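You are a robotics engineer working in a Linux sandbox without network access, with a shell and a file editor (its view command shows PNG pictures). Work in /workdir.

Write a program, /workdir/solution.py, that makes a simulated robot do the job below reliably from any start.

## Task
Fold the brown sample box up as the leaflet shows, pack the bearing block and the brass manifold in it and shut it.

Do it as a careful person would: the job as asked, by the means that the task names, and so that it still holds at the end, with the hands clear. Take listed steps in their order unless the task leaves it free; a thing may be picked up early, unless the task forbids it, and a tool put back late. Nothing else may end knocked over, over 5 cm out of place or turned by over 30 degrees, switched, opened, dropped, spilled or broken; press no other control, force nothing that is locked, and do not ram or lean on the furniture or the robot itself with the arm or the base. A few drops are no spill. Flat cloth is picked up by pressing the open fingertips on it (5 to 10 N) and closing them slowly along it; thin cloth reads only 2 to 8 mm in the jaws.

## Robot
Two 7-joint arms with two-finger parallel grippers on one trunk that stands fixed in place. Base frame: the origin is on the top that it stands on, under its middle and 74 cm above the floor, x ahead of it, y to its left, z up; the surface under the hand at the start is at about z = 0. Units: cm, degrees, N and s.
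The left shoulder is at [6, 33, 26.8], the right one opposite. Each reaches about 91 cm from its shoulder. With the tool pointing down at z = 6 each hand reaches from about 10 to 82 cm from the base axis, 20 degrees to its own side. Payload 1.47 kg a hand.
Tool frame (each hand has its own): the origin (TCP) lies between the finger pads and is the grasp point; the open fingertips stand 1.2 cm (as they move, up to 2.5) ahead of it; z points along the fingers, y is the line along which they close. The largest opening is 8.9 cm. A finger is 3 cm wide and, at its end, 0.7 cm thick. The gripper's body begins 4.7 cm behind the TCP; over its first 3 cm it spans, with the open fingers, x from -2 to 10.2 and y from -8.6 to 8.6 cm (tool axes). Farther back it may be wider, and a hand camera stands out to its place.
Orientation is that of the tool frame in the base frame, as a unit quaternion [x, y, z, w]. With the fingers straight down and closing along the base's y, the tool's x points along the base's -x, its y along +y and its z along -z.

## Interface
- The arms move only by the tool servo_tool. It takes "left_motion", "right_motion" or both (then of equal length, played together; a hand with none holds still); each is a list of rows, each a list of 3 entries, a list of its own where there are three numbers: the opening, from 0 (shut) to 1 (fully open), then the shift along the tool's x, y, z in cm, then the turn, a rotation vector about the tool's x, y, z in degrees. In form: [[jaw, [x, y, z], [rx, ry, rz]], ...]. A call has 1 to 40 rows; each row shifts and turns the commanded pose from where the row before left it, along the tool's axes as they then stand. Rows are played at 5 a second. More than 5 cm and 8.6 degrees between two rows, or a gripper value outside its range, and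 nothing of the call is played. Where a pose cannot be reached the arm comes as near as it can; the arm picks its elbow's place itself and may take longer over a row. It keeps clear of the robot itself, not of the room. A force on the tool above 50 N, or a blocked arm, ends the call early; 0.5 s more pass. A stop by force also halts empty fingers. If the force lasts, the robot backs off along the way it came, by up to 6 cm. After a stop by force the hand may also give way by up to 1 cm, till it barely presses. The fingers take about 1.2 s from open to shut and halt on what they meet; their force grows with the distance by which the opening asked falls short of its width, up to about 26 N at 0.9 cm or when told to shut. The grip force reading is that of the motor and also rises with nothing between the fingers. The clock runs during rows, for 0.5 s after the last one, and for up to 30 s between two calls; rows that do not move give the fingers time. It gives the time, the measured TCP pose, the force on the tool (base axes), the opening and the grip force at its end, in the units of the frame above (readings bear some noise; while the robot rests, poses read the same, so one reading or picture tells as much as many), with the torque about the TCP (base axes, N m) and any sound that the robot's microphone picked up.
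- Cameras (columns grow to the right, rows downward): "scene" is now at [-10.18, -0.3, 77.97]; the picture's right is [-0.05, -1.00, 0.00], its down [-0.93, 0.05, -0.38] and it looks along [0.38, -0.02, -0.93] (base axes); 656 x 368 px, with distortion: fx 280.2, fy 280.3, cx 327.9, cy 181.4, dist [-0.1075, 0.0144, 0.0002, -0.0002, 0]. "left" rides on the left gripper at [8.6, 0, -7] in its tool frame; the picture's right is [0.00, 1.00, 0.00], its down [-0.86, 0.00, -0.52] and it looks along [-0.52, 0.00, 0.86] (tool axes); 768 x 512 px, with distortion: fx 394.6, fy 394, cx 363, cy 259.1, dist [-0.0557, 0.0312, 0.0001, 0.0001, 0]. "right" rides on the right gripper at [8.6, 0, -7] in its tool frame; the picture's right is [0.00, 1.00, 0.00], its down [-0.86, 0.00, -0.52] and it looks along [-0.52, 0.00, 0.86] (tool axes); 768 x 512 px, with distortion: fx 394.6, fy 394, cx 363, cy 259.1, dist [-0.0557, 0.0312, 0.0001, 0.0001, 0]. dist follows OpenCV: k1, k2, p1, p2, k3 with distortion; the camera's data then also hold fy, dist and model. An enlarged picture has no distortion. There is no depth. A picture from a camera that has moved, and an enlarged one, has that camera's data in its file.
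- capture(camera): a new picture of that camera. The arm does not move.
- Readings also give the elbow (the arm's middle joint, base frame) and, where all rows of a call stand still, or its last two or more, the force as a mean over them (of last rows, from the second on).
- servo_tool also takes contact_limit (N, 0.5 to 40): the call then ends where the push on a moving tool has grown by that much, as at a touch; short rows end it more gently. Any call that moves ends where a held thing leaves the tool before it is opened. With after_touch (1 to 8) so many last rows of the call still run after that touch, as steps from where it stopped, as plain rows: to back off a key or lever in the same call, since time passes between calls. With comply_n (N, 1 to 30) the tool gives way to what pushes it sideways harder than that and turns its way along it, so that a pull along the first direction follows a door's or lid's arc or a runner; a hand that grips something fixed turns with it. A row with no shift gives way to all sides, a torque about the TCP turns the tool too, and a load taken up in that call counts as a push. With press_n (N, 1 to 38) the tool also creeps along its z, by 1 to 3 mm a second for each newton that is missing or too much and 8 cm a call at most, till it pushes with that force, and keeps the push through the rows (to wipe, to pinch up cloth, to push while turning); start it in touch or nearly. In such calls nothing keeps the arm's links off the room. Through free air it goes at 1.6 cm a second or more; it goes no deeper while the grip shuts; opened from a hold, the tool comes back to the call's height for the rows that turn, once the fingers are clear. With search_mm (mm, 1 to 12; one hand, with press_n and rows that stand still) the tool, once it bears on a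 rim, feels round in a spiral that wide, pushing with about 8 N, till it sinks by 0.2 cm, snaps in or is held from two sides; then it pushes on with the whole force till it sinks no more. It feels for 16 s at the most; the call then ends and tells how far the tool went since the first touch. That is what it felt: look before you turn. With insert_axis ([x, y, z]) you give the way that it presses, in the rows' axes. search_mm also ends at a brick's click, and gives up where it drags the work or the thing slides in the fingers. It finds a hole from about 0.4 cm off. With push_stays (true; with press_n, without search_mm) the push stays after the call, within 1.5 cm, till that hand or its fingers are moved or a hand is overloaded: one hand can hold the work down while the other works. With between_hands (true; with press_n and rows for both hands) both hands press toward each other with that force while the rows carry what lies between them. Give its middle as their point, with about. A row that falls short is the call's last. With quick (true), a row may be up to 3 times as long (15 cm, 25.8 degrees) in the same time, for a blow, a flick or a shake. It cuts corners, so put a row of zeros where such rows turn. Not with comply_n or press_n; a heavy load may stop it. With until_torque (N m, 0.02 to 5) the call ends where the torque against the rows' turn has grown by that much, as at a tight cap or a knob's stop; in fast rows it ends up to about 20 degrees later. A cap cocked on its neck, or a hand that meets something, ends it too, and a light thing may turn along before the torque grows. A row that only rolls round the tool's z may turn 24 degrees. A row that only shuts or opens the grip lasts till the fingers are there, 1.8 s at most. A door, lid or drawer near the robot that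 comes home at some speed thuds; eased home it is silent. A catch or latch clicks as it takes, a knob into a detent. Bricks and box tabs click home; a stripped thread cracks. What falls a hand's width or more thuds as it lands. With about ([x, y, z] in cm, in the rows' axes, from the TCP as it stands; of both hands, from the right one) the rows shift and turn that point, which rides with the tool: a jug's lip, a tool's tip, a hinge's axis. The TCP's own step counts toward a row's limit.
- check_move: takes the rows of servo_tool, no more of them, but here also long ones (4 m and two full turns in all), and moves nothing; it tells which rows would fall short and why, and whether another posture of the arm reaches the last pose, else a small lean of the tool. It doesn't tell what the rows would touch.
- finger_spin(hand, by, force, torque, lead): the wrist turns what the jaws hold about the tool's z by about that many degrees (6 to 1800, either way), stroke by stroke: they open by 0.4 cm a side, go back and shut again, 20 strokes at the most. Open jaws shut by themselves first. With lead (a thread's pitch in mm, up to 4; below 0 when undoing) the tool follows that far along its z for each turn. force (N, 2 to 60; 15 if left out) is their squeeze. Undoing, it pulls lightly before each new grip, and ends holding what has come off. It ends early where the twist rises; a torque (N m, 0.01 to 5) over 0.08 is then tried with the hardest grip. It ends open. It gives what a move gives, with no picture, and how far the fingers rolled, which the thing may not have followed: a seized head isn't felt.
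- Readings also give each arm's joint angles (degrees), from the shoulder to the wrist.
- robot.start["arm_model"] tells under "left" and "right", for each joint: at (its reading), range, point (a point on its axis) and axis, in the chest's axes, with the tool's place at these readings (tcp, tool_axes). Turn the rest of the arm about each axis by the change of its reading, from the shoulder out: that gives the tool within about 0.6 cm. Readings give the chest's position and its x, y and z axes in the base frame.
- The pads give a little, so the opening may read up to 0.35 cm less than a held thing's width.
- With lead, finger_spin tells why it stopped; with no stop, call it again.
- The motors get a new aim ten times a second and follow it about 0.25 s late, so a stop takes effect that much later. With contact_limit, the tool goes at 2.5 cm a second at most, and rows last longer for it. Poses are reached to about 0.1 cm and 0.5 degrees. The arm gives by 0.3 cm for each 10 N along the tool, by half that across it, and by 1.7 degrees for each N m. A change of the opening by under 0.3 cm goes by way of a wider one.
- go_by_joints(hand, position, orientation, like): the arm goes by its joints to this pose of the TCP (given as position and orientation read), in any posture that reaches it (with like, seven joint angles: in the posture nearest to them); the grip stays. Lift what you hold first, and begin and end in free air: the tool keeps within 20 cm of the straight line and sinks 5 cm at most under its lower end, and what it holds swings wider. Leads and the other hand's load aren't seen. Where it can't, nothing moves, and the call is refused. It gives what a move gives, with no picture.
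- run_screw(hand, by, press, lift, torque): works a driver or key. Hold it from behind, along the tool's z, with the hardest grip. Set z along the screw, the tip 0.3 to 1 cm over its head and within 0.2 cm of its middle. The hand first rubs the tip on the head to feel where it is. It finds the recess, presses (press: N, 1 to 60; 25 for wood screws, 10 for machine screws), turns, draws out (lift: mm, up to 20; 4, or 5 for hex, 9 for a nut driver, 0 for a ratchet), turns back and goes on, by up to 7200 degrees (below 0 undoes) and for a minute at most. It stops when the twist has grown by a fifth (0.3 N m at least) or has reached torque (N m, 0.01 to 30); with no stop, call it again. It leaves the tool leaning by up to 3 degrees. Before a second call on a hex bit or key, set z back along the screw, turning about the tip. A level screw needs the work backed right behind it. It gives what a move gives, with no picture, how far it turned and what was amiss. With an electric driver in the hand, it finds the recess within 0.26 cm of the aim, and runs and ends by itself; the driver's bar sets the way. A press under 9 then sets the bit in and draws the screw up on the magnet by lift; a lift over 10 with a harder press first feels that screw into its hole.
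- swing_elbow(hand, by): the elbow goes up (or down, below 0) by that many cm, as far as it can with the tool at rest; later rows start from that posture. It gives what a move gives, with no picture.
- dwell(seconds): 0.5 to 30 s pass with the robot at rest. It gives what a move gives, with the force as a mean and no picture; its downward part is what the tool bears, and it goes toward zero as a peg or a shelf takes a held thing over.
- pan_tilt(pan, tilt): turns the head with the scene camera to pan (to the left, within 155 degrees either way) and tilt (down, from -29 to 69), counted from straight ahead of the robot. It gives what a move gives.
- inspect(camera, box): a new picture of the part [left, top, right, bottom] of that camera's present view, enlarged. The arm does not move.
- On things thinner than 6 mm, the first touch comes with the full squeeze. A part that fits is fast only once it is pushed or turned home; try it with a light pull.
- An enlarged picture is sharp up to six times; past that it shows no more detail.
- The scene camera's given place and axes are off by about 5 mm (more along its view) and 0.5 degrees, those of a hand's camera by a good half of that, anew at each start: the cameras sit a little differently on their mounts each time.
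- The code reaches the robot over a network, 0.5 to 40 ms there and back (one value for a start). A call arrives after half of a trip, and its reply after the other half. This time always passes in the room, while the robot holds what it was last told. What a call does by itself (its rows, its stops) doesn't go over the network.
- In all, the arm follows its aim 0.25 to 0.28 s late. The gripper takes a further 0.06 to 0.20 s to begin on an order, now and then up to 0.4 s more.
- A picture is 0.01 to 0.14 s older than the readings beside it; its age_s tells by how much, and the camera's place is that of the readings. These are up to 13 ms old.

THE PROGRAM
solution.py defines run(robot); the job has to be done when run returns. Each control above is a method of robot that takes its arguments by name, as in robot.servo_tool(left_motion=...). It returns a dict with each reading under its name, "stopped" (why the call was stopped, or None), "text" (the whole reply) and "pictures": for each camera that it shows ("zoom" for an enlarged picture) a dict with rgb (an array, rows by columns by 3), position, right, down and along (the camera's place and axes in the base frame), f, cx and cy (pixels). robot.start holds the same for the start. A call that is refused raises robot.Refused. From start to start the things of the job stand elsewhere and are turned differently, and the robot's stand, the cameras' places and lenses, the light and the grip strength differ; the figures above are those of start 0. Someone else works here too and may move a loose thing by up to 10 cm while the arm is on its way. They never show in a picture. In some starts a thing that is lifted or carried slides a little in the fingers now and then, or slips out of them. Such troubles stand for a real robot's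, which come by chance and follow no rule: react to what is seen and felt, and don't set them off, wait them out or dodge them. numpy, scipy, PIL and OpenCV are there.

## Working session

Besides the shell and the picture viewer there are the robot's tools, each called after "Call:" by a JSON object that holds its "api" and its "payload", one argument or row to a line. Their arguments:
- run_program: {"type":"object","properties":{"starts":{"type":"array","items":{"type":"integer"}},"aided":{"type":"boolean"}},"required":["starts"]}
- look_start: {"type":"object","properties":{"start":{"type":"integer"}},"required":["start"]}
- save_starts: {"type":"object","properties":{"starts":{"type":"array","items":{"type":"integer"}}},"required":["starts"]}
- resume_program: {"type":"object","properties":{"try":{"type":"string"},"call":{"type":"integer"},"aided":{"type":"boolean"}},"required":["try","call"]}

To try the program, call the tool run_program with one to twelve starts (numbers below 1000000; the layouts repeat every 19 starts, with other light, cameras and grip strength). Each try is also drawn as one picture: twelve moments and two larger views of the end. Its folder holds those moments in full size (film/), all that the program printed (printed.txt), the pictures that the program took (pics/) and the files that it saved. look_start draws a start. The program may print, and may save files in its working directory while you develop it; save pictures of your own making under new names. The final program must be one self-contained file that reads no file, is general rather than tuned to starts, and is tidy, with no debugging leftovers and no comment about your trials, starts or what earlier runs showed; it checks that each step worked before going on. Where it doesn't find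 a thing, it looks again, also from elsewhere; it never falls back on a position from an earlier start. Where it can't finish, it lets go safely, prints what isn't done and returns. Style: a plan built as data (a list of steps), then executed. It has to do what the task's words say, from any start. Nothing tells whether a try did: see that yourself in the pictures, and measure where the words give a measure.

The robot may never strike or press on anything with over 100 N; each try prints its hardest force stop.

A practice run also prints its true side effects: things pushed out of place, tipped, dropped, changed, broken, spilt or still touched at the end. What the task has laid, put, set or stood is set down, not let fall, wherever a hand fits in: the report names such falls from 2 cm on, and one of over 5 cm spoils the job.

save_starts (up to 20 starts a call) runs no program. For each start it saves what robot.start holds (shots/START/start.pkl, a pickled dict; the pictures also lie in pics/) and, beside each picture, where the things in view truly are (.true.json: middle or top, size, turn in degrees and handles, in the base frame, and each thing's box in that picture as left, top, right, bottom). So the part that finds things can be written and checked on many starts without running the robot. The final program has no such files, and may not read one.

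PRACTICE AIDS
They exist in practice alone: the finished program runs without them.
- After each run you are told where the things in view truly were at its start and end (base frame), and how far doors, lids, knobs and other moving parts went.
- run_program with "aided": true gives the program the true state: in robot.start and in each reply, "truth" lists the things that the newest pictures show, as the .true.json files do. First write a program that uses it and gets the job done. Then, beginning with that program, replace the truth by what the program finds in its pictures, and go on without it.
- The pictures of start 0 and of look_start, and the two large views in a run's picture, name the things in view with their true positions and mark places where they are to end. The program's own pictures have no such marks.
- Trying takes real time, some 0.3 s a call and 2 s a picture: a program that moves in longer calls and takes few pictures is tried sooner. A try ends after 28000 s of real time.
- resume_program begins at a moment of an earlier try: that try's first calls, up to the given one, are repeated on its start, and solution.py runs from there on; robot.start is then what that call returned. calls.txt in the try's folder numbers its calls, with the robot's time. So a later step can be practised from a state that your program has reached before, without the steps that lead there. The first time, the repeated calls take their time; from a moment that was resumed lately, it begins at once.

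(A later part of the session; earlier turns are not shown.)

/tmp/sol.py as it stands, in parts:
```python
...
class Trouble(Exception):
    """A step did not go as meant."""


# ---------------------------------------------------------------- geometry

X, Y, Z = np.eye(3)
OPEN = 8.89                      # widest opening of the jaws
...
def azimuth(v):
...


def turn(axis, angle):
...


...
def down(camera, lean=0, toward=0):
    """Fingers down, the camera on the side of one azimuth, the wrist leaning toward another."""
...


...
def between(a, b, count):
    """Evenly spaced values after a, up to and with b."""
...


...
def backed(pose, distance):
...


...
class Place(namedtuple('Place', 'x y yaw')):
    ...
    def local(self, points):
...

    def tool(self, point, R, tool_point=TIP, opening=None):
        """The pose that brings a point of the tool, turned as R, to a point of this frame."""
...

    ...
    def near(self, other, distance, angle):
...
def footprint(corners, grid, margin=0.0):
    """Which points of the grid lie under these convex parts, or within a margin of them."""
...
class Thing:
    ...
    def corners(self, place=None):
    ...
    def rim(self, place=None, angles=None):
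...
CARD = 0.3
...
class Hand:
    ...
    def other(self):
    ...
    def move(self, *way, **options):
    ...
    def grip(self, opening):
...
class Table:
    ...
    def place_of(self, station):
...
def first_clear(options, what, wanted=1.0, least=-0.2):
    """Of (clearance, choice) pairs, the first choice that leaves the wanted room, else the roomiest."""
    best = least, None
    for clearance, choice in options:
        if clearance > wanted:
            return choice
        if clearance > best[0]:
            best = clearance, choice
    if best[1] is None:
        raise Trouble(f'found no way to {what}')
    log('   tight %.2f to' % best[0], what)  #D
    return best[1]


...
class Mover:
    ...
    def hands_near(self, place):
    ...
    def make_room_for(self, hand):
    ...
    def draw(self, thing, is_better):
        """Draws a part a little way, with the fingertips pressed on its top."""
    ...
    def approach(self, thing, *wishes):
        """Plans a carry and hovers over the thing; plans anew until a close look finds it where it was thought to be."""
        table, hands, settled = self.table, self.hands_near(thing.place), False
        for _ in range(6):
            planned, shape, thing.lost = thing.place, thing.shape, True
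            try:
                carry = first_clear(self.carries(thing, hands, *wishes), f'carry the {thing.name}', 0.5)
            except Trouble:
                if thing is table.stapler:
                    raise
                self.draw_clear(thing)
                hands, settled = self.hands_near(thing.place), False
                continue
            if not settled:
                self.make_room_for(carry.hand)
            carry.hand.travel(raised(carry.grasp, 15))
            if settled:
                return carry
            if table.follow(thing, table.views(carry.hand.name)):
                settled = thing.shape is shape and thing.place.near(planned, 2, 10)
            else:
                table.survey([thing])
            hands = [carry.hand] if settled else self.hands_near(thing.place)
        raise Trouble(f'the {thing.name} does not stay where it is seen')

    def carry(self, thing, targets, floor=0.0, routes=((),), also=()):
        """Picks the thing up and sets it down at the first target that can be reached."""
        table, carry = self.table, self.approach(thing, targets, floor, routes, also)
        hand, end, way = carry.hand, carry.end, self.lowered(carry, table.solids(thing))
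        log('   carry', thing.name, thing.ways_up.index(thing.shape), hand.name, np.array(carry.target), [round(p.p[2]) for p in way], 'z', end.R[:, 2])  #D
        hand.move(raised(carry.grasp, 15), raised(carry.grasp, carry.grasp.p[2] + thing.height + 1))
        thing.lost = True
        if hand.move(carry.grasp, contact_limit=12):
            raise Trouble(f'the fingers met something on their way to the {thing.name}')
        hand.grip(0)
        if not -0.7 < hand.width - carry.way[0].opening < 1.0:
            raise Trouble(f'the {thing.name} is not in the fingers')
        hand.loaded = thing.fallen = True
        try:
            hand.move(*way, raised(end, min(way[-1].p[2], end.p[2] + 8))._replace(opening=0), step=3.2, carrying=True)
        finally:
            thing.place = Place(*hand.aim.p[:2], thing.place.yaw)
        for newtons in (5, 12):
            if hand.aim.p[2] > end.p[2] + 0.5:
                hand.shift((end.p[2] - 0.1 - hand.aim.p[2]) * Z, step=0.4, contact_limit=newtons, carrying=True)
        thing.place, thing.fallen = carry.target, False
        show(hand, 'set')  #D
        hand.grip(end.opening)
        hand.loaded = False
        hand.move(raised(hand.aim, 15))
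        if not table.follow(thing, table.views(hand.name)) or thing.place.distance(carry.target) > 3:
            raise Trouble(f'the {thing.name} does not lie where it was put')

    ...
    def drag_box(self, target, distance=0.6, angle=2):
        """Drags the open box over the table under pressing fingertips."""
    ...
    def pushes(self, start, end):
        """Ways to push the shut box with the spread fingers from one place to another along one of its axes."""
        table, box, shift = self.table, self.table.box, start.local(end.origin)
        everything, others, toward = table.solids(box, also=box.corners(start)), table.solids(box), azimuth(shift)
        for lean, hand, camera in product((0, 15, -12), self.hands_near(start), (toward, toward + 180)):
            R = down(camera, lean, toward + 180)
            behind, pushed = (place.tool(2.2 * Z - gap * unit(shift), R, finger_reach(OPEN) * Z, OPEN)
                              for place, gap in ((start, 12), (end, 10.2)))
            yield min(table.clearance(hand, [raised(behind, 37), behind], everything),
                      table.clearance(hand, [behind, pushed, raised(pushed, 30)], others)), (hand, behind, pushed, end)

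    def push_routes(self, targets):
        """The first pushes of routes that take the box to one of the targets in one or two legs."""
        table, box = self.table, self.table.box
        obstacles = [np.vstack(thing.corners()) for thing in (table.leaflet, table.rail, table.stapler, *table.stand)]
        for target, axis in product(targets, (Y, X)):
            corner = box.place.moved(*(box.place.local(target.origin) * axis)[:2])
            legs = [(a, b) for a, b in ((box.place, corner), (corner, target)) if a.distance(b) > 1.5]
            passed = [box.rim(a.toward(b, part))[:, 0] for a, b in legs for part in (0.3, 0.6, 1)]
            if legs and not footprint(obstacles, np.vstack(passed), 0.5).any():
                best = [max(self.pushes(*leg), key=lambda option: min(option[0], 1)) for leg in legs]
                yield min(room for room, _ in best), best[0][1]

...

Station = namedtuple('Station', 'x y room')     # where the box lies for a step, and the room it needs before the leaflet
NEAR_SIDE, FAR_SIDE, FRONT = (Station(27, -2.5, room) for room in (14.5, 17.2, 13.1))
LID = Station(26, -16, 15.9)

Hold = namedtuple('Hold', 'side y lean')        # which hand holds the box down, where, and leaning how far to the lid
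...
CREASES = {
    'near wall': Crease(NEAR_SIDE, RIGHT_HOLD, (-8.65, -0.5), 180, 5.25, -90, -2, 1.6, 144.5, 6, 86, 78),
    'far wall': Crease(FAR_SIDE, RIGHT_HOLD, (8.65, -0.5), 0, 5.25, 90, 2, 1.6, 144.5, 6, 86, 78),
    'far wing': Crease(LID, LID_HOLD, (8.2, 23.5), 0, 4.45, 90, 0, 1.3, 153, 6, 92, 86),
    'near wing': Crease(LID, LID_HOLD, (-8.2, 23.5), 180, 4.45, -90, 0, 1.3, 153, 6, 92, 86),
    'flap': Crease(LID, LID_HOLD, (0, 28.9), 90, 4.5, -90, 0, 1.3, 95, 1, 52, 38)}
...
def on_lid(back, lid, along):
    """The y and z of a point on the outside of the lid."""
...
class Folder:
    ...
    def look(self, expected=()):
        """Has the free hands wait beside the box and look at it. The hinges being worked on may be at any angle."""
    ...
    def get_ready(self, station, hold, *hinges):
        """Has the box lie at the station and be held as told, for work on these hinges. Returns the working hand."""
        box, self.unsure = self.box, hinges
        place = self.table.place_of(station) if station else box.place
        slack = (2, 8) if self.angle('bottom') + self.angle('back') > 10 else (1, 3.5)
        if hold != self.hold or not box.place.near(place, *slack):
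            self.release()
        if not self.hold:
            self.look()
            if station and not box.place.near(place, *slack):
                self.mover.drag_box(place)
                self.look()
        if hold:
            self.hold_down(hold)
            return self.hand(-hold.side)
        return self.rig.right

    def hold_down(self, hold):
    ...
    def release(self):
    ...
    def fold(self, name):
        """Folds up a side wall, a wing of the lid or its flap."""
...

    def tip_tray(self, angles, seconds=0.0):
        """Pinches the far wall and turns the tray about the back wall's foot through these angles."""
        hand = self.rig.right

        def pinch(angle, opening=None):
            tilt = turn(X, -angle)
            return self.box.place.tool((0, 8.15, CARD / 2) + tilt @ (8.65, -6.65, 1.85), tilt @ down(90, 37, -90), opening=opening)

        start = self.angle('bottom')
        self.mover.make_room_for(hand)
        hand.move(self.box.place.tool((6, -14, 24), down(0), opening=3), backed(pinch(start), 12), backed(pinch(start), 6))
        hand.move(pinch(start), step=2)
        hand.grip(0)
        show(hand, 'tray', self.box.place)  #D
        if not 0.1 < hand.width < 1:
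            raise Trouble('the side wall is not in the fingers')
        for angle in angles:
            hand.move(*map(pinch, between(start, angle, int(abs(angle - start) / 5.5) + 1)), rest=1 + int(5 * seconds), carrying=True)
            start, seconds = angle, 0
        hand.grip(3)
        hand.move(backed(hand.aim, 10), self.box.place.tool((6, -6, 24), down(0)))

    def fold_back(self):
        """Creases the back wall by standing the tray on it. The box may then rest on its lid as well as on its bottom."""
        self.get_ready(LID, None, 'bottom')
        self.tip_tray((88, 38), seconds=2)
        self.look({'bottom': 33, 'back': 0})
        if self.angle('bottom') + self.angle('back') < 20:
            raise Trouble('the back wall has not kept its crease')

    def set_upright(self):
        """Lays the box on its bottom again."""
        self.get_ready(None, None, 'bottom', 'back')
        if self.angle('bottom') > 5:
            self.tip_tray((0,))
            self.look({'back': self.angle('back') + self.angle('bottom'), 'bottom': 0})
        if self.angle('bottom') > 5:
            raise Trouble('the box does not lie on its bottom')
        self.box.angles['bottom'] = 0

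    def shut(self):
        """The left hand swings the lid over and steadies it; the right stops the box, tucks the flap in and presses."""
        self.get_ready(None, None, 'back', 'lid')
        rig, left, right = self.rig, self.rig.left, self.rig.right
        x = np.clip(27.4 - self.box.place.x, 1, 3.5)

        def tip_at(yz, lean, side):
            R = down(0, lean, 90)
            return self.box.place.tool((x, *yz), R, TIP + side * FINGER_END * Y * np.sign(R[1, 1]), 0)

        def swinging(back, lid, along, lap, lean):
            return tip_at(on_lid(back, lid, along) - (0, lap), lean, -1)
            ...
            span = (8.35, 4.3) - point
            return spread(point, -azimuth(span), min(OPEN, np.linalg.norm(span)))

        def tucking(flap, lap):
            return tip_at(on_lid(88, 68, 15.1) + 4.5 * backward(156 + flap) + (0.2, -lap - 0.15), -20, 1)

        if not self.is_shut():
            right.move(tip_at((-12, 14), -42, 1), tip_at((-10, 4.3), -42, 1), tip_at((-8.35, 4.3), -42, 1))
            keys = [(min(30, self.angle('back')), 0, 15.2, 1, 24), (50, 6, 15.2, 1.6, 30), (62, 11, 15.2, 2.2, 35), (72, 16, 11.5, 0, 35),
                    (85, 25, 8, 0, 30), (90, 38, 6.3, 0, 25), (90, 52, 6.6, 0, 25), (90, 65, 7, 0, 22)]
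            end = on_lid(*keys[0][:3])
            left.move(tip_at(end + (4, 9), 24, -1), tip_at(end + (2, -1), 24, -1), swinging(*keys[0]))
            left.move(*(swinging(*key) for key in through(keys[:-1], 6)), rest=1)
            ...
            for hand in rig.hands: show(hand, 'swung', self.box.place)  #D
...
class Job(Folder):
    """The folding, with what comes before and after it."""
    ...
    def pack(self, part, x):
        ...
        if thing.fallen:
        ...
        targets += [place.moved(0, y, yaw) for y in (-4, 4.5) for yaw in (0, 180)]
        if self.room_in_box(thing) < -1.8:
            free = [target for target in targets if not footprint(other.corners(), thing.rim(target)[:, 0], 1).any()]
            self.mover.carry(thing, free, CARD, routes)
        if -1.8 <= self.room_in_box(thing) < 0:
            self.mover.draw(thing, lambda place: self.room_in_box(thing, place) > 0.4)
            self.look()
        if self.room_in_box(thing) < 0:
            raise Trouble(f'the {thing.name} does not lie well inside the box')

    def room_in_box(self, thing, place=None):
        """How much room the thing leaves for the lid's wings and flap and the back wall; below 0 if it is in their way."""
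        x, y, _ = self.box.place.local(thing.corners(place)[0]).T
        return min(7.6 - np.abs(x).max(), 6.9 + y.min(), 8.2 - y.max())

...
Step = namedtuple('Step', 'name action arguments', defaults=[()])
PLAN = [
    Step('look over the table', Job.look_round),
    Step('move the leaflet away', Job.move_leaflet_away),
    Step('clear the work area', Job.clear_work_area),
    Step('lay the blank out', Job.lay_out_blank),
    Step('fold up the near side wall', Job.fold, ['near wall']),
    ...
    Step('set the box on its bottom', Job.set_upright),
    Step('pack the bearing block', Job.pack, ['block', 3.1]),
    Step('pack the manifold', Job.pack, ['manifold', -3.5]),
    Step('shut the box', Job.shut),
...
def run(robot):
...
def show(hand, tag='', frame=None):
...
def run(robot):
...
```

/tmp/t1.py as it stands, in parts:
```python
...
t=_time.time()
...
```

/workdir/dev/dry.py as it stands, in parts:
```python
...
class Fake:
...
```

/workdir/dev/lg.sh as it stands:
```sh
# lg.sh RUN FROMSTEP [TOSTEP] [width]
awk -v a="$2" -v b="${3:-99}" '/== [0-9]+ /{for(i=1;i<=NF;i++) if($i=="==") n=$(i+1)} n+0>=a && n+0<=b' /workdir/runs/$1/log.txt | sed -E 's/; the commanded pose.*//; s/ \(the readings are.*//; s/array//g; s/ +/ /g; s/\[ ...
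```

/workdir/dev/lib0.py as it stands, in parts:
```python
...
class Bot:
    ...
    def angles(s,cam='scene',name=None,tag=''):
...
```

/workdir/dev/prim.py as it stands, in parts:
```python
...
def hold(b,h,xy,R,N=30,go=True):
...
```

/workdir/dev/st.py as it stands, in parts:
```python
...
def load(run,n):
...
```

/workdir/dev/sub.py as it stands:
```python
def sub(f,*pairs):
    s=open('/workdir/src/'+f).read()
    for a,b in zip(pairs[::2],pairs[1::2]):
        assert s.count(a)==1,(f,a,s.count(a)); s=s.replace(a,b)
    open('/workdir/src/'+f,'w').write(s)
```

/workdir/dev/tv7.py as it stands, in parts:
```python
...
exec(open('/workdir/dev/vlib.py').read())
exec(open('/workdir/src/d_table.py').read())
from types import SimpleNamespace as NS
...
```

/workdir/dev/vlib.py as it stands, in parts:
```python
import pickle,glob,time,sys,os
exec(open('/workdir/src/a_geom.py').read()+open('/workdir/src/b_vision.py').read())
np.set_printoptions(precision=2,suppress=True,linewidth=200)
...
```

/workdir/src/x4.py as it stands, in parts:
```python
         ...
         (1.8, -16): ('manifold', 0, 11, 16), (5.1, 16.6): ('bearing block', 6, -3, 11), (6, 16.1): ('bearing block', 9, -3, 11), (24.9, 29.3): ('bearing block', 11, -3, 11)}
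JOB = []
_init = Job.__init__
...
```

```bash
cd /workdir && cp -r src /tmp/src_089 && cat > /tmp/e1.py <<'E'
exec(open('dev/sub.py').read())
sub('e_moves.py', """        for lean, hand, camera in product((0, 15, -12), self.hands_near(start), (toward, toward + 180)):
            R = down(camera, lean, toward + 180)
            behind, pushed = (place.tool(2.2 * Z - gap""", """        leans = (0, 0), (15, 180), (12, 0), (16, 90), (16, -90)
        for (lean, off), hand, camera in product(leans, self.hands_near(start), (toward, toward + 180)):
            R = down(camera, lean, toward + off)
            behind, pushed = (place.tool(2.5 * Z - gap""",
"""                best = [max(self.pushes(*leg), key=lambda option: min(option[0], 1)) for leg in legs]
""", """                best = [max(self.pushes(*leg), key=lambda option: min(option[0], 0.8)) for leg in legs]
""")
sub('f_fold.py', """Station = namedtuple('Station', 'x y room')     # where the box lies for a step, and the room it needs before the leaflet
NEAR_SIDE, FAR_SIDE, FRONT = (Station(27, -2.5, room) for room in (14.5, 17.2, 13.1))
LID = Station(26, -16, 15.9)
""", """# Where the box lies for a step, the room it needs before the leaflet, and how far it may be off in place and turn.
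Station = namedtuple('Station', 'x y room slack')
NEAR_SIDE, FAR_SIDE, FRONT = (Station(27, -2.5, room, (1, 3.5)) for room in (14.5, 17.2, 13.1))
LID = Station(26, -16, 15.9, (2, 8))
""", """        place = self.table.place_of(station) if station else box.place
        slack = (2, 8) if self.angle('bottom') + self.angle('back') > 10 else (1, 3.5)
        if hold != self.hold or not box.place.near(place, *slack):
            self.release()
        if not self.hold:
            self.look()
            if station and not box.place.near(place, *slack):
                self.mover.drag_box(place)
                self.look()
""", """
        def misplaced():
            return station and not box.place.near(self.table.place_of(station), *station.slack)

        if hold != self.hold or misplaced():
            self.release()
        if not self.hold:
            self.look()
            if misplaced():
                self.mover.drag_box(self.table.place_of(station))
                self.look()
""", """        if hold:
            self.hold_down(hold)
            return self.hand(-hold.side)
        return self.rig.right
""", """        if hold:
            self.hold_down(hold)
        return self.hand(-hold.side) if hold else None
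""", """        box, self.unsure = self.box, hinges
""", """        box, self.unsure = self.box, hinges
""")
s=open('src/f_fold.py').read()
a=s.index('    def tip_tray('); b=s.index('    def fold_back(')
s=s[:a]+'''    def tip(self, half, start, angles, seconds=0.0):
        """Pinches the tray or the lid at its far side and turns it about the back wall's foot through these angles."""
        hand, place = self.rig.right, self.box.place
        e, point = {'tray': (-1, (8.65, -6.65, 1.85)), 'lid': (1, (8.2, 13, 1.85))}[half]

        def pinch(angle):
            tilt = turn(X, e * angle)
            return place.tool((0, 8.15, CARD / 2) + tilt @ point, tilt @ down(-90 * e, 37, 90 * e))

        self.mover.make_room_for(hand)
        hand.move(place.tool((6, 8 + 22 * e, 24), down(0), opening=3), backed(pinch(start), 12), backed(pinch(start), 6))
        hand.move(pinch(start), step=2)
        hand.grip(0)
        show(hand, half, place)  #D
        if not 0.1 < hand.width < 1:
            raise Trouble(f'the {half} is not in the fingers')
        for angle in angles:
            hand.move(*map(pinch, between(start, angle, int(abs(angle - start) / 5.5) + 1)), rest=1 + int(5 * seconds), carrying=True)
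            show(hand, half, place)  #D
            start, seconds = angle, 0
        hand.grip(3)
        hand.move(backed(hand.aim, 10), place.tool((6, 8 + 14 * e, 24), down(0)))

'''+s[b:]
open('src/f_fold.py','w').write(s)
sub('f_fold.py', "        self.tip_tray((88, 38), seconds=2)\n", "        self.tip('tray', self.angle('bottom'), (88, 38), seconds=2)\n",
"            self.tip_tray((0,))\n", "            self.tip('tray', self.angle('bottom'), (0,))\n",
'''    def shut(self):
''', '''    def lid_slope(self):
        """The angle by which the lid's end is raised, seen from the back wall's foot."""
        return azimuth(on_lid(self.angle('back'), self.angle('lid'), 15.2) - (8.15, 0))

    def mend_lid(self):
        """Makes good the creases of the lid that a falling part has flattened."""
        self.get_ready(None, None, 'back', 'lid')
        if self.lid_slope() < 12:
            self.box.angles.update(back=0, lid=0)
            self.get_ready(None, None, 'far wing', 'near wing', 'flap')
            for name in ('far wing', 'near wing', 'flap'):
                if self.angle(name) < CREASES[name].least:
                    self.fold(name)
            self.get_ready(None, None, 'back')
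            self.tip('lid', max(0, self.angle('back')), (82, 32), seconds=2)
            self.look({'back': 28})
        if self.lid_slope() < 12:
            raise Trouble('the lid does not stand up')

    def shut(self):
''', """        self.get_ready(None, None, 'back', 'lid')
        rig, left, right""", """        self.mend_lid()
        rig, left, right""", "keys = [(min(30, self.angle('back')), 0,", "keys = [(min(30, self.lid_slope()), 0,")
sub('g_job.py', """        if self.room_in_box(thing) < -1.8:
            free = [target for target in targets if not footprint(other.corners(), thing.rim(target)[:, 0], 1).any()]
            self.mover.carry(thing, free, CARD, routes)
        if -1.8 <= self.room_in_box(thing) < 0:
            self.mover.draw(thing, lambda place: self.room_in_box(thing, place) > 0.4)
            self.look()
        if self.room_in_box(thing) < 0:
""", """        free = [target for target in targets if not footprint(other.corners(), thing.rim(target)[:, 0], 1).any()]
        if thing.fallen or self.room_in_box(thing) < 0:
            try:
                self.mover.carry(thing, free, CARD, routes)
            except NoWay:
                if self.room_in_box(thing) < 0:
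                    raise
        if self.room_in_box(thing) < 0:
""", "return min(7.6 - np.abs(x).max(),", "return min(7.8 - np.abs(x).max(),",
"['block', 3.1]", "['block', -3.1]", "['manifold', -3.5]", "['manifold', 3.5]")
sub('a_geom.py', '''    """A step did not go as meant."""
''', '''    """A step did not go as meant."""


class NoWay(Trouble):
    """No clear way was found for a move."""
''')
sub('d_table.py', "raise Trouble(f'found no way to {what}')", "raise NoWay(f'found no way to {what}')")
sub('e_moves.py', """            except Trouble:
                if thing is table.stapler:""", """            except NoWay:
                if thing is table.stapler:""")
E
python /tmp/e1.py && python dev/build.py out=/tmp/sol.py >/dev/null && python /tmp/t1.py | tail -7; cat dev/dry.py | head -80
```

```text
[(np.int64(16), np.int64(12)), (np.int64(20), np.int64(16)), (np.int64(10), np.int64(14)), (np.int64(24), np.int64(20)), (np.int64(28), np.int64(24)), (np.int64(24), np.int64(28)), (np.int64(30), np.int64(30)), (np.int64(24), np.int64(34)), (np.int64(34), np.int64(34)), (np.int64(28), np.int64(38)), (np.int64(38), np.int64(38)), (np.int64(32), np.int64(42)), (np.int64(42), np.int64(42)), (np.int64(48), np.int64(42)), (np.int64(36), np.int64(46)), (np.int64(42), np.int64(48)), (np.int64(48), np.int64(48)), (np.int64(36), np.int64(52)), (np.int64(42), np.int64(54)), (np.int64(54), np.int64(50)), (np.int64(48), np.int64(54)), (np.int64(58), np.int64(54)), (np.int64(44), np.int64(60)), (np.int64(52), np.int64(58)), (np.int64(64), np.int64(56)), (np.int64(58), np.int64(60)), (np.int64(48), np.int64(64)), (np.int64(70), np.int64(56)), (np.int64(54), np.int64(64)), (np.int64(64), np.int64(62))]
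(0, 20) [('r', -inf), ('r', -inf), ('l', -inf), ('l', -inf), ('r', -inf), ('r', -inf), ('l', -inf), ('l', -inf), ('r', -inf), ('r', -inf), ('l', -1.7), ('l', -1.7), ('r', -inf), ('r', -inf), ('l', -inf), ('l', -5.7), ('r', 1.3), ('r', 1.3), ('l', -inf), ('l', -inf)]
(0, 10) [('r', -inf), ('r', -inf), ('l', -inf), ('l', -inf), ('r', -inf), ('r', -inf), ('l', -inf), ('l', -inf), ('r', -inf), ('r', -inf), ('l', -1.7), ('l', -1.7), ('r', -inf), ('r', -inf), ('l', -inf), ('l', -5.7), ('r', 1.3), ('r', 1.3), ('l', -inf), ('l', -inf)]
(-8, 0) [('r', 1.6), ('r', 1.6), ('l', 1.6), ('l', 1.6), ('r', 1.6), ('r', 1.6), ('l', 1.6), ('l', 1.6), ('r', 1.2), ('r', 1.3), ('l', 1.2), ('l', 1.3), ('r', -inf), ('r', 1.4), ('l', -inf), ('l', -inf), ('r', 1.4), ('r', 1.4), ('l', 1.4), ('l', 1.4)]
(5, 0) [('r', -inf), ('r', -inf), ('l', -2.4), ('l', -2.4), ('r', -inf), ('r', -inf), ('l', -4.2), ('l', -4.2), ('r', -inf), ('r', -inf), ('l', -1.7), ('l', -1.7), ('r', 1.4), ('r', 1.4), ('l', -0.9), ('l', -0.9), ('r', -inf), ('r', -inf), ('l', -5.6), ('l', -5.6)]
(0, -5) [('r', 1.6), ('r', 1.6), ('l', 1.6), ('l', 1.6), ('r', 1.8), ('r', 1.8), ('l', 1.8), ('l', 1.8), ('r', 1.2), ('r', 1.4), ('l', 1.2), ('l', 1.4), ('r', 1.3), ('r', 1.3), ('l', 1.3), ('l', 1.3), ('r', -inf), ('r', 1.4), ('l', 1.4), ('l', -inf)]
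[1.3, -7.5, 1.3, -5.5, 1.3, 1.3, 1.3, -6.2, 1.2, 1.3, 1.3, -8.7, 1.4, 1.3, 1.0, -11.1, 1.2, -inf, -inf, -inf, -inf, 1.4, -inf, -inf, -inf, 0.9, -inf, -inf, -inf, 1.1, -inf, -inf, -inf, -inf, -inf, -inf, -inf, -inf, -inf, -inf, -inf, -inf] 43.22217845916748
"""Kinematic dry run with real survey pictures."""
import sys,os,subprocess,inspect,time
os.makedirs('/tmp/dry',exist_ok=True); os.chdir('/tmp/dry')
exec(open('/tmp/sol.py').read())
VERB='-v' in sys.argv
def stack(): 
    f=sys._getframe(); out=[]
    while f: out.append(f); f=f.f_back
    return {f.f_code.co_name:f for f in out}
class Fake:
    class Refused(Exception): pass
    def __init__(s,n):
        s.n=n; s.start=pickle.load(open('/workdir/shots/%d/start.pkl'%n,'rb')); s.r=_slim(s.start); s.t=0; s.pics=[2,3,1,4,5]; s.worst={}; s.where={}; s.bad=[]
        s.arm={h:Linkage(s.start['arm_model'][h],np.array(s.start['chest position'])) for h in('left','right')}
        s.q={h:np.array(s.start[h+'_joint angles']) for h in s.arm}; s.w={h:OPEN for h in s.arm}
        s.cmd={h:Pose(np.array(s.start[h+'_position']),Rotation.from_quat(s.start[h+'_orientation']).as_matrix()) for h in s.arm}
    def reply(s):
        S=stack()
        for h in s.arm:
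            w=s.w[h]
            if w<0.05:
                if 'carry' in S and 'way' in S['carry'].f_locals and S['carry'].f_locals['hand'].name==h: w=S['carry'].f_locals['carry'].way[0].opening
                elif 'slide_leaflet' in S or 'tip_tray' in S: w=0.3
                elif 'lock_inner_wall' in S: w=0.9
            s.r.update({h+'_position':s.cmd[h].p,h+'_orientation':Rotation.from_matrix(s.cmd[h].R).as_quat(),h+'_joint angles':s.q[h],h+'_gripper_width':w,
                h+'_contact_force':(12*S['lift_edge'].f_locals['hinge'].axes[:,0] if 'lift_edge' in S else 30*Z)})
        s.r.update(time=s.t,stopped=None,text='',heard='click, click'); return dict(s.r)
    def servo_tool(s,left_motion=None,right_motion=None,**kw):
        rows={h:m for h,m in(('left',left_motion),('right',right_motion)) if m}; n=len(next(iter(rows.values()))); assert 1<=n<=40
        S=stack(); T=JOB.table; solids={}
        for t in T.things+T.stand:
            if t.place is None or t is T.box or (t is T.leaflet and 'slide_leaflet' in S) or ('carry' in S and S['carry'].f_locals['thing'] is t): continue
            if t in(T.block,T.manifold) and 'push_box' in S: continue
            c=t.corners(); parts=[np.vstack([c[0],c[0]*(1,1,0)])] if len(c)==1 else c; sides=[ConvexHull(p).equations for p in parts]
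            solids[t.name+str(len(solids))]=(np.vstack(sides),np.cumsum([0]+[len(p) for p in sides[:-1]]))
        for i in range(n):
            for h,m in rows.items():
                j,d,r=m[i]; assert np.linalg.norm(d)<=5 and np.linalg.norm(r)<=8.6 and 0<=j<=1,m[i]
                p,R,_=s.cmd[h]; s.cmd[h]=Pose(p+R@d,R@Rotation.from_rotvec(np.radians(r)).as_matrix()); s.w[h]=j*OPEN
                q=s.arm[h].solve(s.cmd[h],s.q[h])
                if q is None:
                    s.bad.append((STEP[0],h,s.cmd[h].p.round().tolist(),s.q[h].round().tolist())); q=s.arm[h].posture(s.cmd[h])
                if q is not None: s.q[h]=q
            B={h:s.arm[h].balls(s.q[h],s.w[h]) for h in s.arm}
            def rec(k,v):
                if v<s.worst.get((STEP[0],k),99): s.worst[STEP[0],k]=v; s.where[STEP[0],k]=[T.box.place.local(s.cmd[h].p).round().astype(int).tolist() for h in rows] if T.box.place else ''
            for h in rows:
                for k,(sides,starts) in solids.items(): rec(h[0]+'-'+k[:-1],(np.maximum.reduceat(B[h][:,:3]@sides[:,:3].T+sides[:,3],starts,axis=1).min(axis=1)-B[h][:,3]).min())
                rec(h[0]+'-q7',(175-abs(s.q[h][6]))/10); rec(h[0]+'-q4',(181-s.q[h][3])/5); rec(h[0]+'-q3',(60-abs(s.q[h][2]))/10)
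            a,b=B.values(); rec('hands',(np.linalg.norm(a[:,None,:3]-b[:,:3],axis=2)-a[:,3:]-b[:,3]).min())
        s.t+=0.2*n+0.5; return s.reply()
    def go_by_joints(s,hand,position,orientation,like):
        s.q[hand]=np.array(like); s.cmd[hand]=Pose(np.array(position),Rotation.from_quat(orientation).as_matrix()); s.t+=3; return s.reply()
    def swing_elbow(s,hand,by):
        q=s.arm[hand].posture(s.cmd[hand]); s.t+=2
        if q is not None and abs(q[6]-s.q[hand][6])<150: s.q[hand]=q
        return s.reply()
    def pan_tilt(s,**kw): return s.reply()
    def dwell(s,seconds): s.t+=seconds; return s.reply()
    def capture(s,camera):
        f='/workdir/runs/055_start%d/p%02d'%(s.n,s.pics.pop(0)); d=pickle.load(open(f+'.pkl','rb')); d['rgb']=cv2.imread(f+'.png')[...,::-1]
        return dict(pictures={camera:d})
keep=lambda *a:None
_views=Table.views
Table.views=lambda t,*n:_views(t,*n) if t.rig.robot.r.pics else []
Table.follow=lambda *a:True
_fit=fit
def fit(thing,views,*a,**k): return _fit(thing,views,*a,**k) if views else 1.0
guess_angles=lambda *a:None
STEP=[0]
def skipped(job,number,step):
    global JOB; JOB=job; STEP[0]=number; log('== %d %s cpu %.0f'%(number,step.name,time.process_time()))
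for n in map(int,[a for a in sys.argv[1:] if a.isdigit()]):
    _LOG=open('log%d.txt'%n,'w'); DEV['time']=0; F=Fake(n); t0=time.process_time(); print('--- layout',n)
    import contextlib; o=io.StringIO()
    with contextlib.redirect_stdout(o): run(F)
    print(o.getvalue()[:90].split('\n')[0]); print('sim %.0f s, cpu %.0f s'%(F.t,time.process_time()-t0))
    for k in sorted({k for k,_ in F.worst}):
        w={n:v for (m,n),v in F.worst.items() if m==k and v<1.2}
        if w: print('  ',k,PLAN[k].name,' '.join('%s %.1f'%x+(str(F.where[k,x[0]]).replace(' ','') if VERB and x[1]<0.5 else '') for x in w.items()))
```

```bash
cd /workdir && for r in 61 52 54 47 55; do echo "-- $r"; sh dev/lg.sh 089_start$r 20 21 170 | grep -v 'bear \|elbow\| way \|by joints\| tip ' | sed -n '/STAGED/,$p' | head -24; done
```

```text
-- 61
 922 STAGED drop manifold 10.3 -2 11
 926 TROUBLE staged
 937 true bearing block 3.1 -0.0 1.2 91
 937 true brass manifold 13.3 -2.5 1.6 -69
 937 <121> manifold (36.7 -18.4 111.1) err -0.11 -0.07 0.1 
 947 <123> box (23.4 -16.1 1.3) err -0.01 -0.24 0.3 sh 1.00
 947 <123> box (23.4 -16.1 1.3) err -0.01 -0.24 0.3 sh 1.00
 959 true brass manifold 13.4 -2.5 1.6 -69
 959 <124> manifold (36.9 -18.6 111.7) err 0.08 -0.34 0.7 sh 1.00
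 965 carry manifold 1 right [19.89 -16.22 91.31] [11, 11, 11, 11, 11, 11, 11] z [0.01 -0.34 -0.94]
 969 >> stopped in row 1 (right hand): F changed by as much as was asked
 983 true brass manifold 11.5 -8.6 1.6 -62
 983 <127> manifold (35.0 -24.6 118.3) err -0.07 -0.08 0.3 
 993 <129> box (23.3 -16.1 1.3) err 0.02 -0.20 0.3 sh 1.00
 993 <129> box (23.3 -16.1 1.3) err 0.02 -0.19 0.3 sh 1.00
 993 tight 0.24 to carry the manifold
 1009 true bearing block 3.2 -0.1 1.2 91
 1009 true brass manifold 11.6 -8.7 1.6 -62
 1009 <130> manifold (35.1 -24.4 117.8) err -0.03 0.06 -0.2 sh 1.00
 1009 tight 0.07 to carry the manifold
 1009 carry manifold 1 right [19.76 -13.68 91.34] [11, 11, 11, 11, 11, 11, 11, 11, 11, 11] z [0. 0. -1.]
 1023 >> stopped in row 20 (right hand): F changed by as much as was asked
 1025 true brass manifold -3.5 2.5 1.9 -89
 1025 <131> manifold (19.8 -13.7 91.1) err 0.00 -0.05 0.1 sh 1.00
-- 52
 874 STAGED drop manifold -6.6 0 11
 876 >> heard: thud
 878 TROUBLE staged
 889 true bearing block 3.1 -0.2 1.2 90
 889 true brass manifold -6.5 -0.2 1.2 94
 889 <98> manifold (19.5 -15.7 -86.9) err -0.00 0.27 -0.9 
 899 <100> box (26.0 -15.8 0.2) err -0.00 -0.06 0.2 sh 1.00
 899 <100> box (26.0 -15.8 0.2) err -0.00 -0.06 0.2 sh 1.00
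 899 draw manifold left [21. -15.73 -86.87] [0. 0. -1.] [-0.05 1. 0.]
 912 >> stopped in row 17 (left hand): F changed by as much as was asked
 920 true brass manifold -4.8 -0.3 1.2 94
 920 <101> manifold (21.2 -16.1 -86.3) err -0.04 0.04 -0.3 sh 1.00
 930 <103> box (26.0 -15.8 0.1) err -0.00 -0.07 0.1 sh 1.00
 930 <103> box (26.0 -15.8 0.1) err -0.00 -0.07 0.1 sh 1.00
-- 54
 924 STAGED drop bearing block 6 -3 11
 927 TROUBLE staged
 934 true bearing block 5.2 -2.9 2.5 -97
 934 true brass manifold 2.5 61.7 0.9 -89
 934 <113> bearing block (29.6 -18.9 -96.3) err -0.02 0.02 0.7 
 944 [114l] b=31
 944 <115> box (24.4 -16.2 0.4) err -0.01 -0.19 0.4 sh 1.00
 944 <115> box (24.4 -16.2 0.4) err -0.01 -0.19 0.4 sh 1.00
 944 draw bearing block right [29.58 -17.38 -96.29] [0. 0. -1.] [0.99 -0.11 0.]
 960 >> stopped in row 15 (right hand): F changed by as much as was asked
 967 true bearing block 5.1 -1.0 2.5 -97
 967 LOST bearing block 0.64
 967 TROUBLE lost sight of the bearing block
 976 true brass manifold 1.9 61.8 0.9 -89
 976 <119> bearing block (29.6 -15.6 -95.2) err 0.08 1.62 1.8 
 986 <121> box (24.4 -16.1 0.5) err 0.02 -0.15 0.5 sh 1.00
 986 <121> box (24.4 -16.1 0.5) err 0.02 -0.14 0.5 sh 1.00
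 986 == 21 pack the manifold call 550 real 1555
 999 true bearing block 5.1 -1.1 2.5 -97
 999 true brass manifold 2.0 61.7 0.9 -89
 999 <122> manifold (26.0 45.4 -88.6) err 0.11 -0.20 0.4 sh 1.00
 999 carry manifold 0 left [20.92 -16.17 90.46] [6, 6, 6, 6, 6, 6, 6, 6, 6, 6, 6, 11, 15, 15, 15, 15, 15, 15, 15, 15, 15, 11, 11, 11, 11, 11, 11, 11, 11, 11, 11, 11, 11, 
 1023 true brass manifold -3.4 -0.3 1.2 90
 1023 <123> manifold (20.9 -16.6 90.2) err -0.10 -0.12 0.2 sh 1.00
-- 47
 841 STAGED drop bearing block 0 -8 11
 845 TROUBLE staged
 852 true bearing block -2.4 -17.9 0.9 -123
 852 true brass manifold -2.5 72.2 0.9 114
 852 <108> bearing block (23.7 -34.1 -122.8) err -0.02 0.13 0.2 
 862 <110> box (25.8 -16.3 0.9) err -0.06 -0.06 -0.1 sh 1.00
 862 <110> box (25.8 -16.3 0.9) err -0.06 -0.06 -0.1 sh 1.00
 876 <111> bearing block (23.6 -34.4 -123.0) err -0.14 -0.20 -0.0 sh 1.00
 876 carry bearing block 0 right [28.94 -16.22 -89.1] [6, 11, 11, 11, 11, 11, 11, 11, 11, 11] z [0.01 -0.34 -0.94]
 890 >> stopped in row 20 (right hand): F changed by as much as was asked
 892 true bearing block 3.1 0.2 1.2 -89
 892 <112> bearing block (28.9 -16.1 -89.5) err -0.05 -0.13 -0.5 sh 1.00
 892 == 21 pack the manifold call 498 real 1436
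 908 <113> manifold (22.2 55.9 -66.5) err 0.00 0.00 -0.5 sh 1.00
 908 carry manifold 0 left [22.34 -16.32 90.9] [6, 6, 6, 6, 6, 6, 6, 6, 6, 6, 6, 6, 6, 6, 11, 15, 15, 15, 15, 15, 15, 15, 15, 15, 11, 11, 11, 11, 11, 11, 11, 11, 11, 11, 
 930 >> stopped in row 20 (left hand): F changed by as much as was asked
 932 true brass manifold -3.4 -0.1 1.2 -89
 932 <114> manifold (22.2 -16.4 90.7) err -0.17 0.03 -0.3 sh 1.00
-- 55
 807 STAGED drop bearing block 9 -3 11
 811 TROUBLE staged
 818 true bearing block 16.3 -7.9 0.9 77
 818 true brass manifold 0.1 68.3 0.9 128
 818 <98> bearing block (42.8 -23.4 77.3) err 0.05 0.21 0.3 
 828 <100> box (26.2 -15.9 0.5) err -0.01 -0.02 0.5 sh 1.00
 828 <100> box (26.2 -15.9 0.5) err -0.01 -0.02 0.5 sh 1.00
 838 true bearing block 16.4 -7.8 0.9 77
 838 true brass manifold -0.2 68.3 0.9 128
 838 <101> bearing block (42.7 -23.7 77.1) err -0.04 -0.05 0.1 sh 0.99
 838 carry bearing block 0 right [29.29 -15.89 90.47] [11, 11, 11, 11, 11, 11, 11] z [0. -0.34 -0.94]
 853 true bearing block 3.1 0.2 1.2 91
 853 <102> bearing block (29.4 -15.7 90.3) err 0.07 -0.01 -0.7 sh 1.00
 853 == 21 pack the manifold call 471 real 1369
 867 <103> manifold (25.5 52.3 -52.5) err 0.11 -0.13 -0.5 sh 1.00
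 867 carry manifold 0 left [22.69 -15.95 90.47] [6, 6, 6, 6, 6, 6, 6, 6, 6, 6, 6, 6, 6, 6, 11, 15, 15, 15, 15, 15, 15, 15, 15, 15, 15, 11, 11, 11, 11, 11, 11, 11, 11, 11,
 888 true brass manifold -3.5 -0.2 1.2 -90
 888 <104> manifold (22.6 -16.1 90.4) err -0.14 -0.05 0.4 sh 1.00
```

```bash
cd /workdir && cat > /tmp/e2.py <<'E'
exec(open('dev/sub.py').read())
sub('g_job.py', """            except NoWay:
                if self.room_in_box(thing) < 0:
                    raise
        if self.room_in_box(thing) < 0:
            raise Trouble(f'the {thing.name} does not lie well inside the box')
""", """            except NoWay:
                if self.room_in_box(thing) < 0:
                    raise
        if self.room_in_box(thing) < 0:
            raise Trouble(f'the {thing.name} does not lie well inside the box')
        thing.lost = False
""")
sub('e_moves.py', """[round(p.p[2]) for p in way], 'z', end.R[:, 2])  #D""", """'z', end.R[:, 2], ' '.join('%.0f,%.0f,%.0f' % tuple(table.box.place.local(p.p)) for p in way[::3]))  #D""")
E
python /tmp/e2.py; sed -i "s/'tip_tray' in S/'tip' in S/" dev/dry.py; python dev/build.py out=/tmp/sol.py >/dev/null; nproc; for n in 0 1 2 5 6 7 9 10 11 14 16; do (OMP_NUM_THREADS=1 python dev/dry.py $n > /tmp/dry/out$n.txt 2>&1 &) ; done; sleep 150; for n in 0 1 2 5 6 7 9 10 11 14 16; do head -3 /tmp/dry/out$n.txt | tr '\n' ' '; echo; sed -n '/== 20/,/== 22/p' /tmp/dry/log$n.txt | grep 'carry\|tight' | sed -E 's/ +/ /g' | cut -c1-230; done
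```

```text
2
--- layout 0 The box is folded, packed and shut. sim 809 s, cpu 16 s 
 666 carry bearing block 0 left [ 22.9 -16. 90. ] z [ 0. 0.34 -0.94] 27,2,11 19,2,11 12,2,11 4,2,11 -3,2,11
 687 carry manifold 0 left [ 29.5 -16. 90. ] z [ 0. 0. -1.] -2,72,6 1,65,6 5,58,6 6,50,6 8,42,6 10,34,6 13,27,15 13,20,15 13,12,15 13,5,11 13,-2,11 6,-0,11
--- layout 1 The box is folded, packed and shut. sim 867 s, cpu 16 s 
 733 carry bearing block 0 right [ 21.84 -16. -90. ] z [ 0. -0.34 -0.94] 26,-27,6 20,-22,11 14,-16,11 8,-11,11 3,-5,11 -3,0,11
 755 carry manifold 0 left [ 28.44 -16. 90. ] z [ 0. 0. -1.] 5,58,6 7,52,6 8,46,6 10,39,6 11,33,11 13,27,15 13,20,15 13,12,15 13,5,11 13,-2,11 6,-1,11
--- layout 2 The box is folded, packed and shut. sim 776 s, cpu 14 s 
 639 carry bearing block 0 right [ 22.9 -16. 90. ] z [-0. -0.26 -0.97] 21,-28,11 16,-22,11 12,-17,11 7,-11,11 2,-6,11 -3,-0,11
 663 carry manifold 0 left [ 29.5 -16. 90. ] z [ 0. 0. -1.] 4,58,6 6,52,6 8,46,6 9,39,6 11,33,11 13,27,15 13,20,15 13,12,15 13,5,11 13,-2,11 6,-0,11
--- layout 5 The box is folded, packed and shut. sim 797 s, cpu 15 s 
 646 carry bearing block 0 right [ 22.9 -16. 90. ] z [-0. -0.26 -0.97] 2,-18,6 0,-11,11 -2,-4,11
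 670 carry manifold 0 left [ 29.5 -16. 90. ] z [ 0. 0. -1.] -4,71,6 0,65,6 5,57,6 6,49,6 7,42,6 10,34,11 13,27,15 13,20,15 13,13,15 13,5,11 13,-2,11 6,-0,11
--- layout 6 The box is folded, packed and shut. sim 855 s, cpu 31 s 
 674 carry bearing block 0 left [ 22.9 -16. 90. ] z [-0. -0.34 -0.94] 30,68,6 27,61,11 24,54,11 21,48,6 19,41,6 16,34,6 13,27,20 13,20,20 13,13,20 13,5,11 13,-2,11 5,-1,11 -3,-0,11
 699 carry manifold 0 left [ 29.5 -16. 90. ] z [ 0. 0. -1.] 33,58,6 29,52,6 25,45,6 21,39,6 17,33,6 13,27,15 13,20,15 13,13,15 13,5,11 13,-2,11 6,-0,11
--- layout 7 The box is folded, packed and shut. sim 855 s, cpu 27 s 
 681 carry bearing block 0 left [ 22.9 -16. 90. ] z [-0. -0.34 -0.94] 36,56,6 32,50,6 27,44,6 23,37,6 19,31,6 14,25,20 10,19,20 6,12,20 1,6,11 -3,0,11
 704 carry manifold 0 left [ 29.5 -16. 90. ] z [ 0. 0. -1.] 29,65,6 27,58,6 24,52,6 21,46,6 18,40,6 16,33,6 13,27,15 13,20,15 13,12,15 13,5,11 13,-2,11 6,-1,11
--- layout 9 The box is folded, packed and shut. sim 781 s, cpu 15 s 
 630 carry bearing block 0 right [ 22.9 -16. 90. ] z [-0. -0.26 -0.97] 30,1,11 24,0,11 17,0,11 10,0,11 4,0,11 -3,0,11
 654 carry manifold 0 left [ 29.5 -16. 90. ] z [ 0. 0. -1.] -3,72,6 0,65,6 5,58,6 6,49,6 8,42,6 10,34,11 13,27,15 13,20,15 13,12,15 13,5,11 13,-2,11 6,-1,11
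--- layout 10 The box is folded, packed and shut. sim 812 s, cpu 19 s 
 665 carry bearing block 0 right [ 22.9 -16. -90. ] z [ 0. -0.34 -0.94] 32,-18,6 25,-14,11 18,-11,11 11,-7,11 4,-4,11 -3,-0,11
 687 carry manifold 0 left [ 29.5 -16. 90. ] z [ 0. 0. -1.] 4,58,6 6,52,6 8,46,6 9,39,6 11,33,15 13,27,15 13,20,15 13,12,15 13,5,11 13,-2,11 6,-0,11
--- layout 11 The box is folded, packed and shut. sim 859 s, cpu 15 s 
 721 carry bearing block 0 right [ 21.52 -16. 90. ] z [-0. -0.26 -0.97] 25,-40,11 21,-34,11 17,-29,11 13,-23,15 9,-17,15 5,-11,11 1,-6,11 -3,-0,11
 745 carry manifold 0 left [ 28.12 -16. 90. ] z [ 0. 0. -1.] 5,62,6 7,55,6 8,48,6 10,41,6 11,34,11 13,27,15 13,20,15 13,13,15 13,5,11 13,-2,11 6,-0,11
--- layout 14 The box is folded, packed and shut. sim 800 s, cpu 32 s 
 664 carry bearing block 0 right [ 22.9 -16. 90. ] z [-0. -0.34 -0.94] 22,-22,11 16,-17,11 10,-12,11 3,-7,11 -3,-2,11
 684 carry manifold 0 left [ 29.5 -16. 90. ] z [ 0. 0. -1.] 4,56,6 6,49,6 9,42,6 11,34,11 13,27,15 13,20,15 13,12,15 13,5,11 13,-2,11 6,-1,11
--- layout 16 Trying to look over the table: could not find the box. sim 97 s, cpu 5 s 
```

```bash
cd /workdir && cat /tmp/dry/out16.txt | head -5; for n in 0 1 2 5 6 7 9 10 11 14; do grep -h "^   2[01] \|unreach" /tmp/dry/out$n.txt | cut -c1-200; done; python - <<'E'
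import json,glob
for n in range(19):
    for f in sorted(glob.glob('/workdir/shots/%d/**/*.true.json'%n,recursive=True)):
        d=json.load(open(f)); d=d if isinstance(d,list) else d.get('things',d)
        c=[t for t in d if t['name']=='brown sample box']
        if c: print(n,c[0]['centre'][:2],end='; '); break
E
sh dev/lg.sh 089_start40 21 21 170 | grep -v 'bear \|elbow\| way \|by joints' | head -12
```

```text
--- layout 16
Trying to look over the table: could not find the box.
sim 97 s, cpu 5 s
   20 pack the bearing block l-q7 0.9
   21 pack the manifold l-bearing block 0.8 l-q7 1.1
   unreached in steps [4, 9, 17]
   21 pack the manifold l-bearing block 0.8
   unreached in steps [4, 5, 9, 17]
   21 pack the manifold l-bearing block 0.8
   unreached in steps [4, 9, 17]
   21 pack the manifold l-bearing block 0.8
   unreached in steps [4, 9, 17]
   21 pack the manifold l-bearing block 0.8
   unreached in steps [4, 9, 17]
   21 pack the manifold l-bearing block 0.8
   unreached in steps [3, 4, 9, 17]
   20 pack the bearing block r-rail 0.8 r-stapler 0.9
   21 pack the manifold l-bearing block 0.8
   unreached in steps [4, 9, 17]
   21 pack the manifold l-bearing block 0.8
   unreached in steps [4, 9, 17]
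   21 pack the manifold l-bearing block 0.8
   unreached in steps [4, 5, 9, 17]
   20 pack the bearing block r-leaflet 0.5
   21 pack the manifold l-bearing block 0.8
   unreached in steps [4, 9, 17]
0 [4.8, 15.9]; 1 [-0.3, -16.4]; 2 [9.0, -14.2]; 3 [-0.3, -15.6]; 4 [3.3, -16.3]; 5 [15.6, 13.8]; 6 [24.7, 29.7]; 7 [23.6, 26.1]; 8 [16.5, -2.4]; 9 [16.6, 11.4]; 10 [15.3, -13.6]; 11 [1.8, -16.0]; 12 [1.7, -17.7]; 13 [15.6, -2.5]; 14 [9.9, -17.8]; 15 [3.9, -17.5]; 16 [5.1, 16.6]; 17 [6.0, 16.1]; 18 [11.0, -16.6];  785 == 21 pack the manifold call 421 real 1287
 794 <87> manifold (30.1 41.9 -43.6) err 0.27 -0.16 0.4 sh 1.00
 794 carry manifold 0 left [22.72 -16.04 90.69] [6, 6, 6, 6, 6, 6, 6, 6, 6, 6, 6, 11, 15, 15, 15, 15, 15, 15, 15, 15, 15, 11, 11, 11, 11, 11, 11, 11, 11, 11, 11, 11, 11, 
 803 >> stopped in row 14 (left hand): the held thing left the tool
 803 TROUBLE what was held slipped from the fingers
 803 l tip [7.29 47.86 3.76] err [0. 0. 0.] F [0 0 1] w 0.02 [-37 -26 47 167 33 36 -21]
 803 r tip [14.65 -42.14 37.35] err [0. 0. 0.] F [1 0 0] w 0.0 [6 -39 -38 127 -9 58 -28]
 813 <90> manifold (31.4 36.4 -19.3) err 0.17 -0.19 -0.3 
 823 <92> box (26.2 -16.0 0.7) err -0.07 -0.20 -0.3 sh 1.00
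 823 <92> box (26.2 -16.0 0.7) err -0.07 -0.20 -0.3 sh 1.00
 833 <93> manifold (31.4 36.5 -18.8) err 0.23 -0.12 0.2 sh 1.00
 833 carry manifold 0 left [22.73 -16.04 90.75] [6, 6, 6, 6, 6, 6, 6, 6, 11, 15, 15, 15, 15, 15, 15, 15, 15, 15, 11, 11, 11, 11, 11, 11, 11, 11, 11, 11, 11, 11, 11] z [0.
```

```bash
cd /workdir && python - <<'E'
s=open('src/x4.py').read()
a=s.index('DROPS ='); b=s.index('JOB = []')
s=s[:a]+'''DROPS = {(4.8, 15.9): ('manifold', 0, 20, 20), (-0.3, -16.4): ('manifold', 0, 26.3, 20), (9, -14.2): ('manifold', 8.2, 19, 20), (-0.3, -15.6): ('manifold', 0, 11, 16),
         (15.6, 13.8): ('manifold', 10.2, 20, 15), (24.7, 29.7): ('none', 0, 0, 0), (23.6, 26.1): ('manifold', 6.6, 0, 11), (15.3, -13.6): ('manifold', 4, 0, 11),
         (1.8, -16): ('bearing block', 6, -3, 11), (15.6, -2.5): ('manifold', 9.5, 8, 11), (3.9, -17.5): ('manifold', 5, 8, 11), (11, -16.6): ('bearing block', 3, -6.5, 11)}
'''+s[b:]
open('src/x4.py','w').write(s)
E
cat > /tmp/t2.py <<'E'
import sys; sys.argv=['x']
exec(open('/workdir/dev/dry.py').read().split("for n in map(int")[0])
_shut=Job.shut
def shut(self):
    self.box.angles.update(back=0, lid=0, flap=20); _shut(self)
PLAN[22]=Step('shut the box',shut)
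for n in (2,6):
    _LOG=open('logm%d.txt'%n,'w'); F=Fake(n); run(F)
    print({k[1]:(round(v,1),F.where[k]) for k,v in F.worst.items() if k[0]==22 and v<2}, [b for b in F.bad if b[0]==22])
E
python dev/build.py out=/tmp/sol.py >/dev/null; python /tmp/t2.py; sed -n '/== 22/,/== 23/p' /tmp/dry/logm2.txt | grep -v bear | cut -c1-160 | head -20; python dev/build.py extra=src/x4.py
```

```text
The box is folded, packed and shut.
{'r-q7': (np.float64(1.6), [[8, 23, 4]]), 'r-q4': (np.float64(0.7), [[1, -6, 8]]), 'hands': (np.float64(-0.5), [[0, 27, 6]]), 'l-q4': (np.float64(1.3), [[0, 33, 3]])} []
The box is folded, packed and shut.
{'r-rail': (np.float64(1.0), [[1, -10, 6]]), 'r-q7': (np.float64(1.6), [[8, 23, 4]]), 'r-q4': (np.float64(0.7), [[1, -6, 8]]), 'hands': (np.float64(-0.5), [[0, 27, 6]]), 'l-q4': (np.float64(1.3), [[0, 33, 3]])} []
  683 == 22 shut the box cpu 11
  697    holds r tip [ 0.   19.    0.47] err [-0.  0. -0.] F [ 0  0 30] w 0.0 [ 62   8   1 151  40  10  25]
  706    bent 94.3 l tip [-2.24  0.    3.48] err [-0.  0.  0.] F [ 0  0 30] w 3.9999999999999996 [ 46 -15   0 167  10  24  38]
  720    by joints left [ 42. -38.   1. 127.   1.  91. 133.] [-53. -28.   5. 125.  28.  64. -57.]
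  732    lid r tip [ 8.2  21.15  2.  ] err [-0.  0. -0.] F [ 0  0 30] w 0.3 [ 63  44   0  87 -16  83 159]
  737    lid r tip [ 8.2   8.13 13.28] err [ 0.  0. -0.] F [ 0  0 30] w 0.3 [ 27 -20  -4 159  67  44  60]
  740    lid r tip [ 8.2  18.19  8.61] err [-0.  0. -0.] F [ 0  0 30] w 0.3 [ 52   9   1 126  -4  49 146]
  745    by joints left [-53. -28.   5. 125.  28.  64. -57.] [ 43. -38.   1. 127.   0.  91. 133.]
  770    swung l tip [1.4  2.47 8.55] err [-0.  0.  0.] F [ 0  0 30] w 0.0 [ 65   8   0 136  31  18  37]
  770    swung r tip [  1.4  -10.98   3.87] err [ 0. -0.  0.] F [ 0  0 30] w 0.0 [-21 -14  -1 170  49  55 -62]
  780    tucked l tip [1.4  3.99 5.67] err [-0.  0.  0.] F [ 0  0 30] w 8.805868334457205 [ 66  10   1 138  85  13 -15]
  780    tucked r tip [ 1.4  -6.58  6.47] err [ 0. -0.  0.] F [ 0  0 30] w 0.0 [ 10 -39   1 177  31  43 -13]
  782    lowered l tip [1.4  3.96 4.86] err [-0.  0.  0.] F [ 0  0 30] w 8.565160296153012 [ 67  12  -2 138  43  14  25]
  782    lowered r tip [ 1.4  -6.99  6.53] err [ 0. -0.  0.] F [ 0  0 30] w 0.0 [  8 -38  -3 177  34  44 -21]
  789    pressed l tip [1.4  3.96 4.86] err [-0.  0.  0.] F [ 0  0 30] w 8.565160296153012 [ 67  12  -2 138  43  14  25]
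  789    pressed r tip [ 1.4  -4.89  5.92] err [ 0. -0.  0.] F [ 0  0 30] w 0.0 [ 16 -37   0 177  32  38  -9]
  799 == 23 push the box aside cpu 11
1973 lines
```

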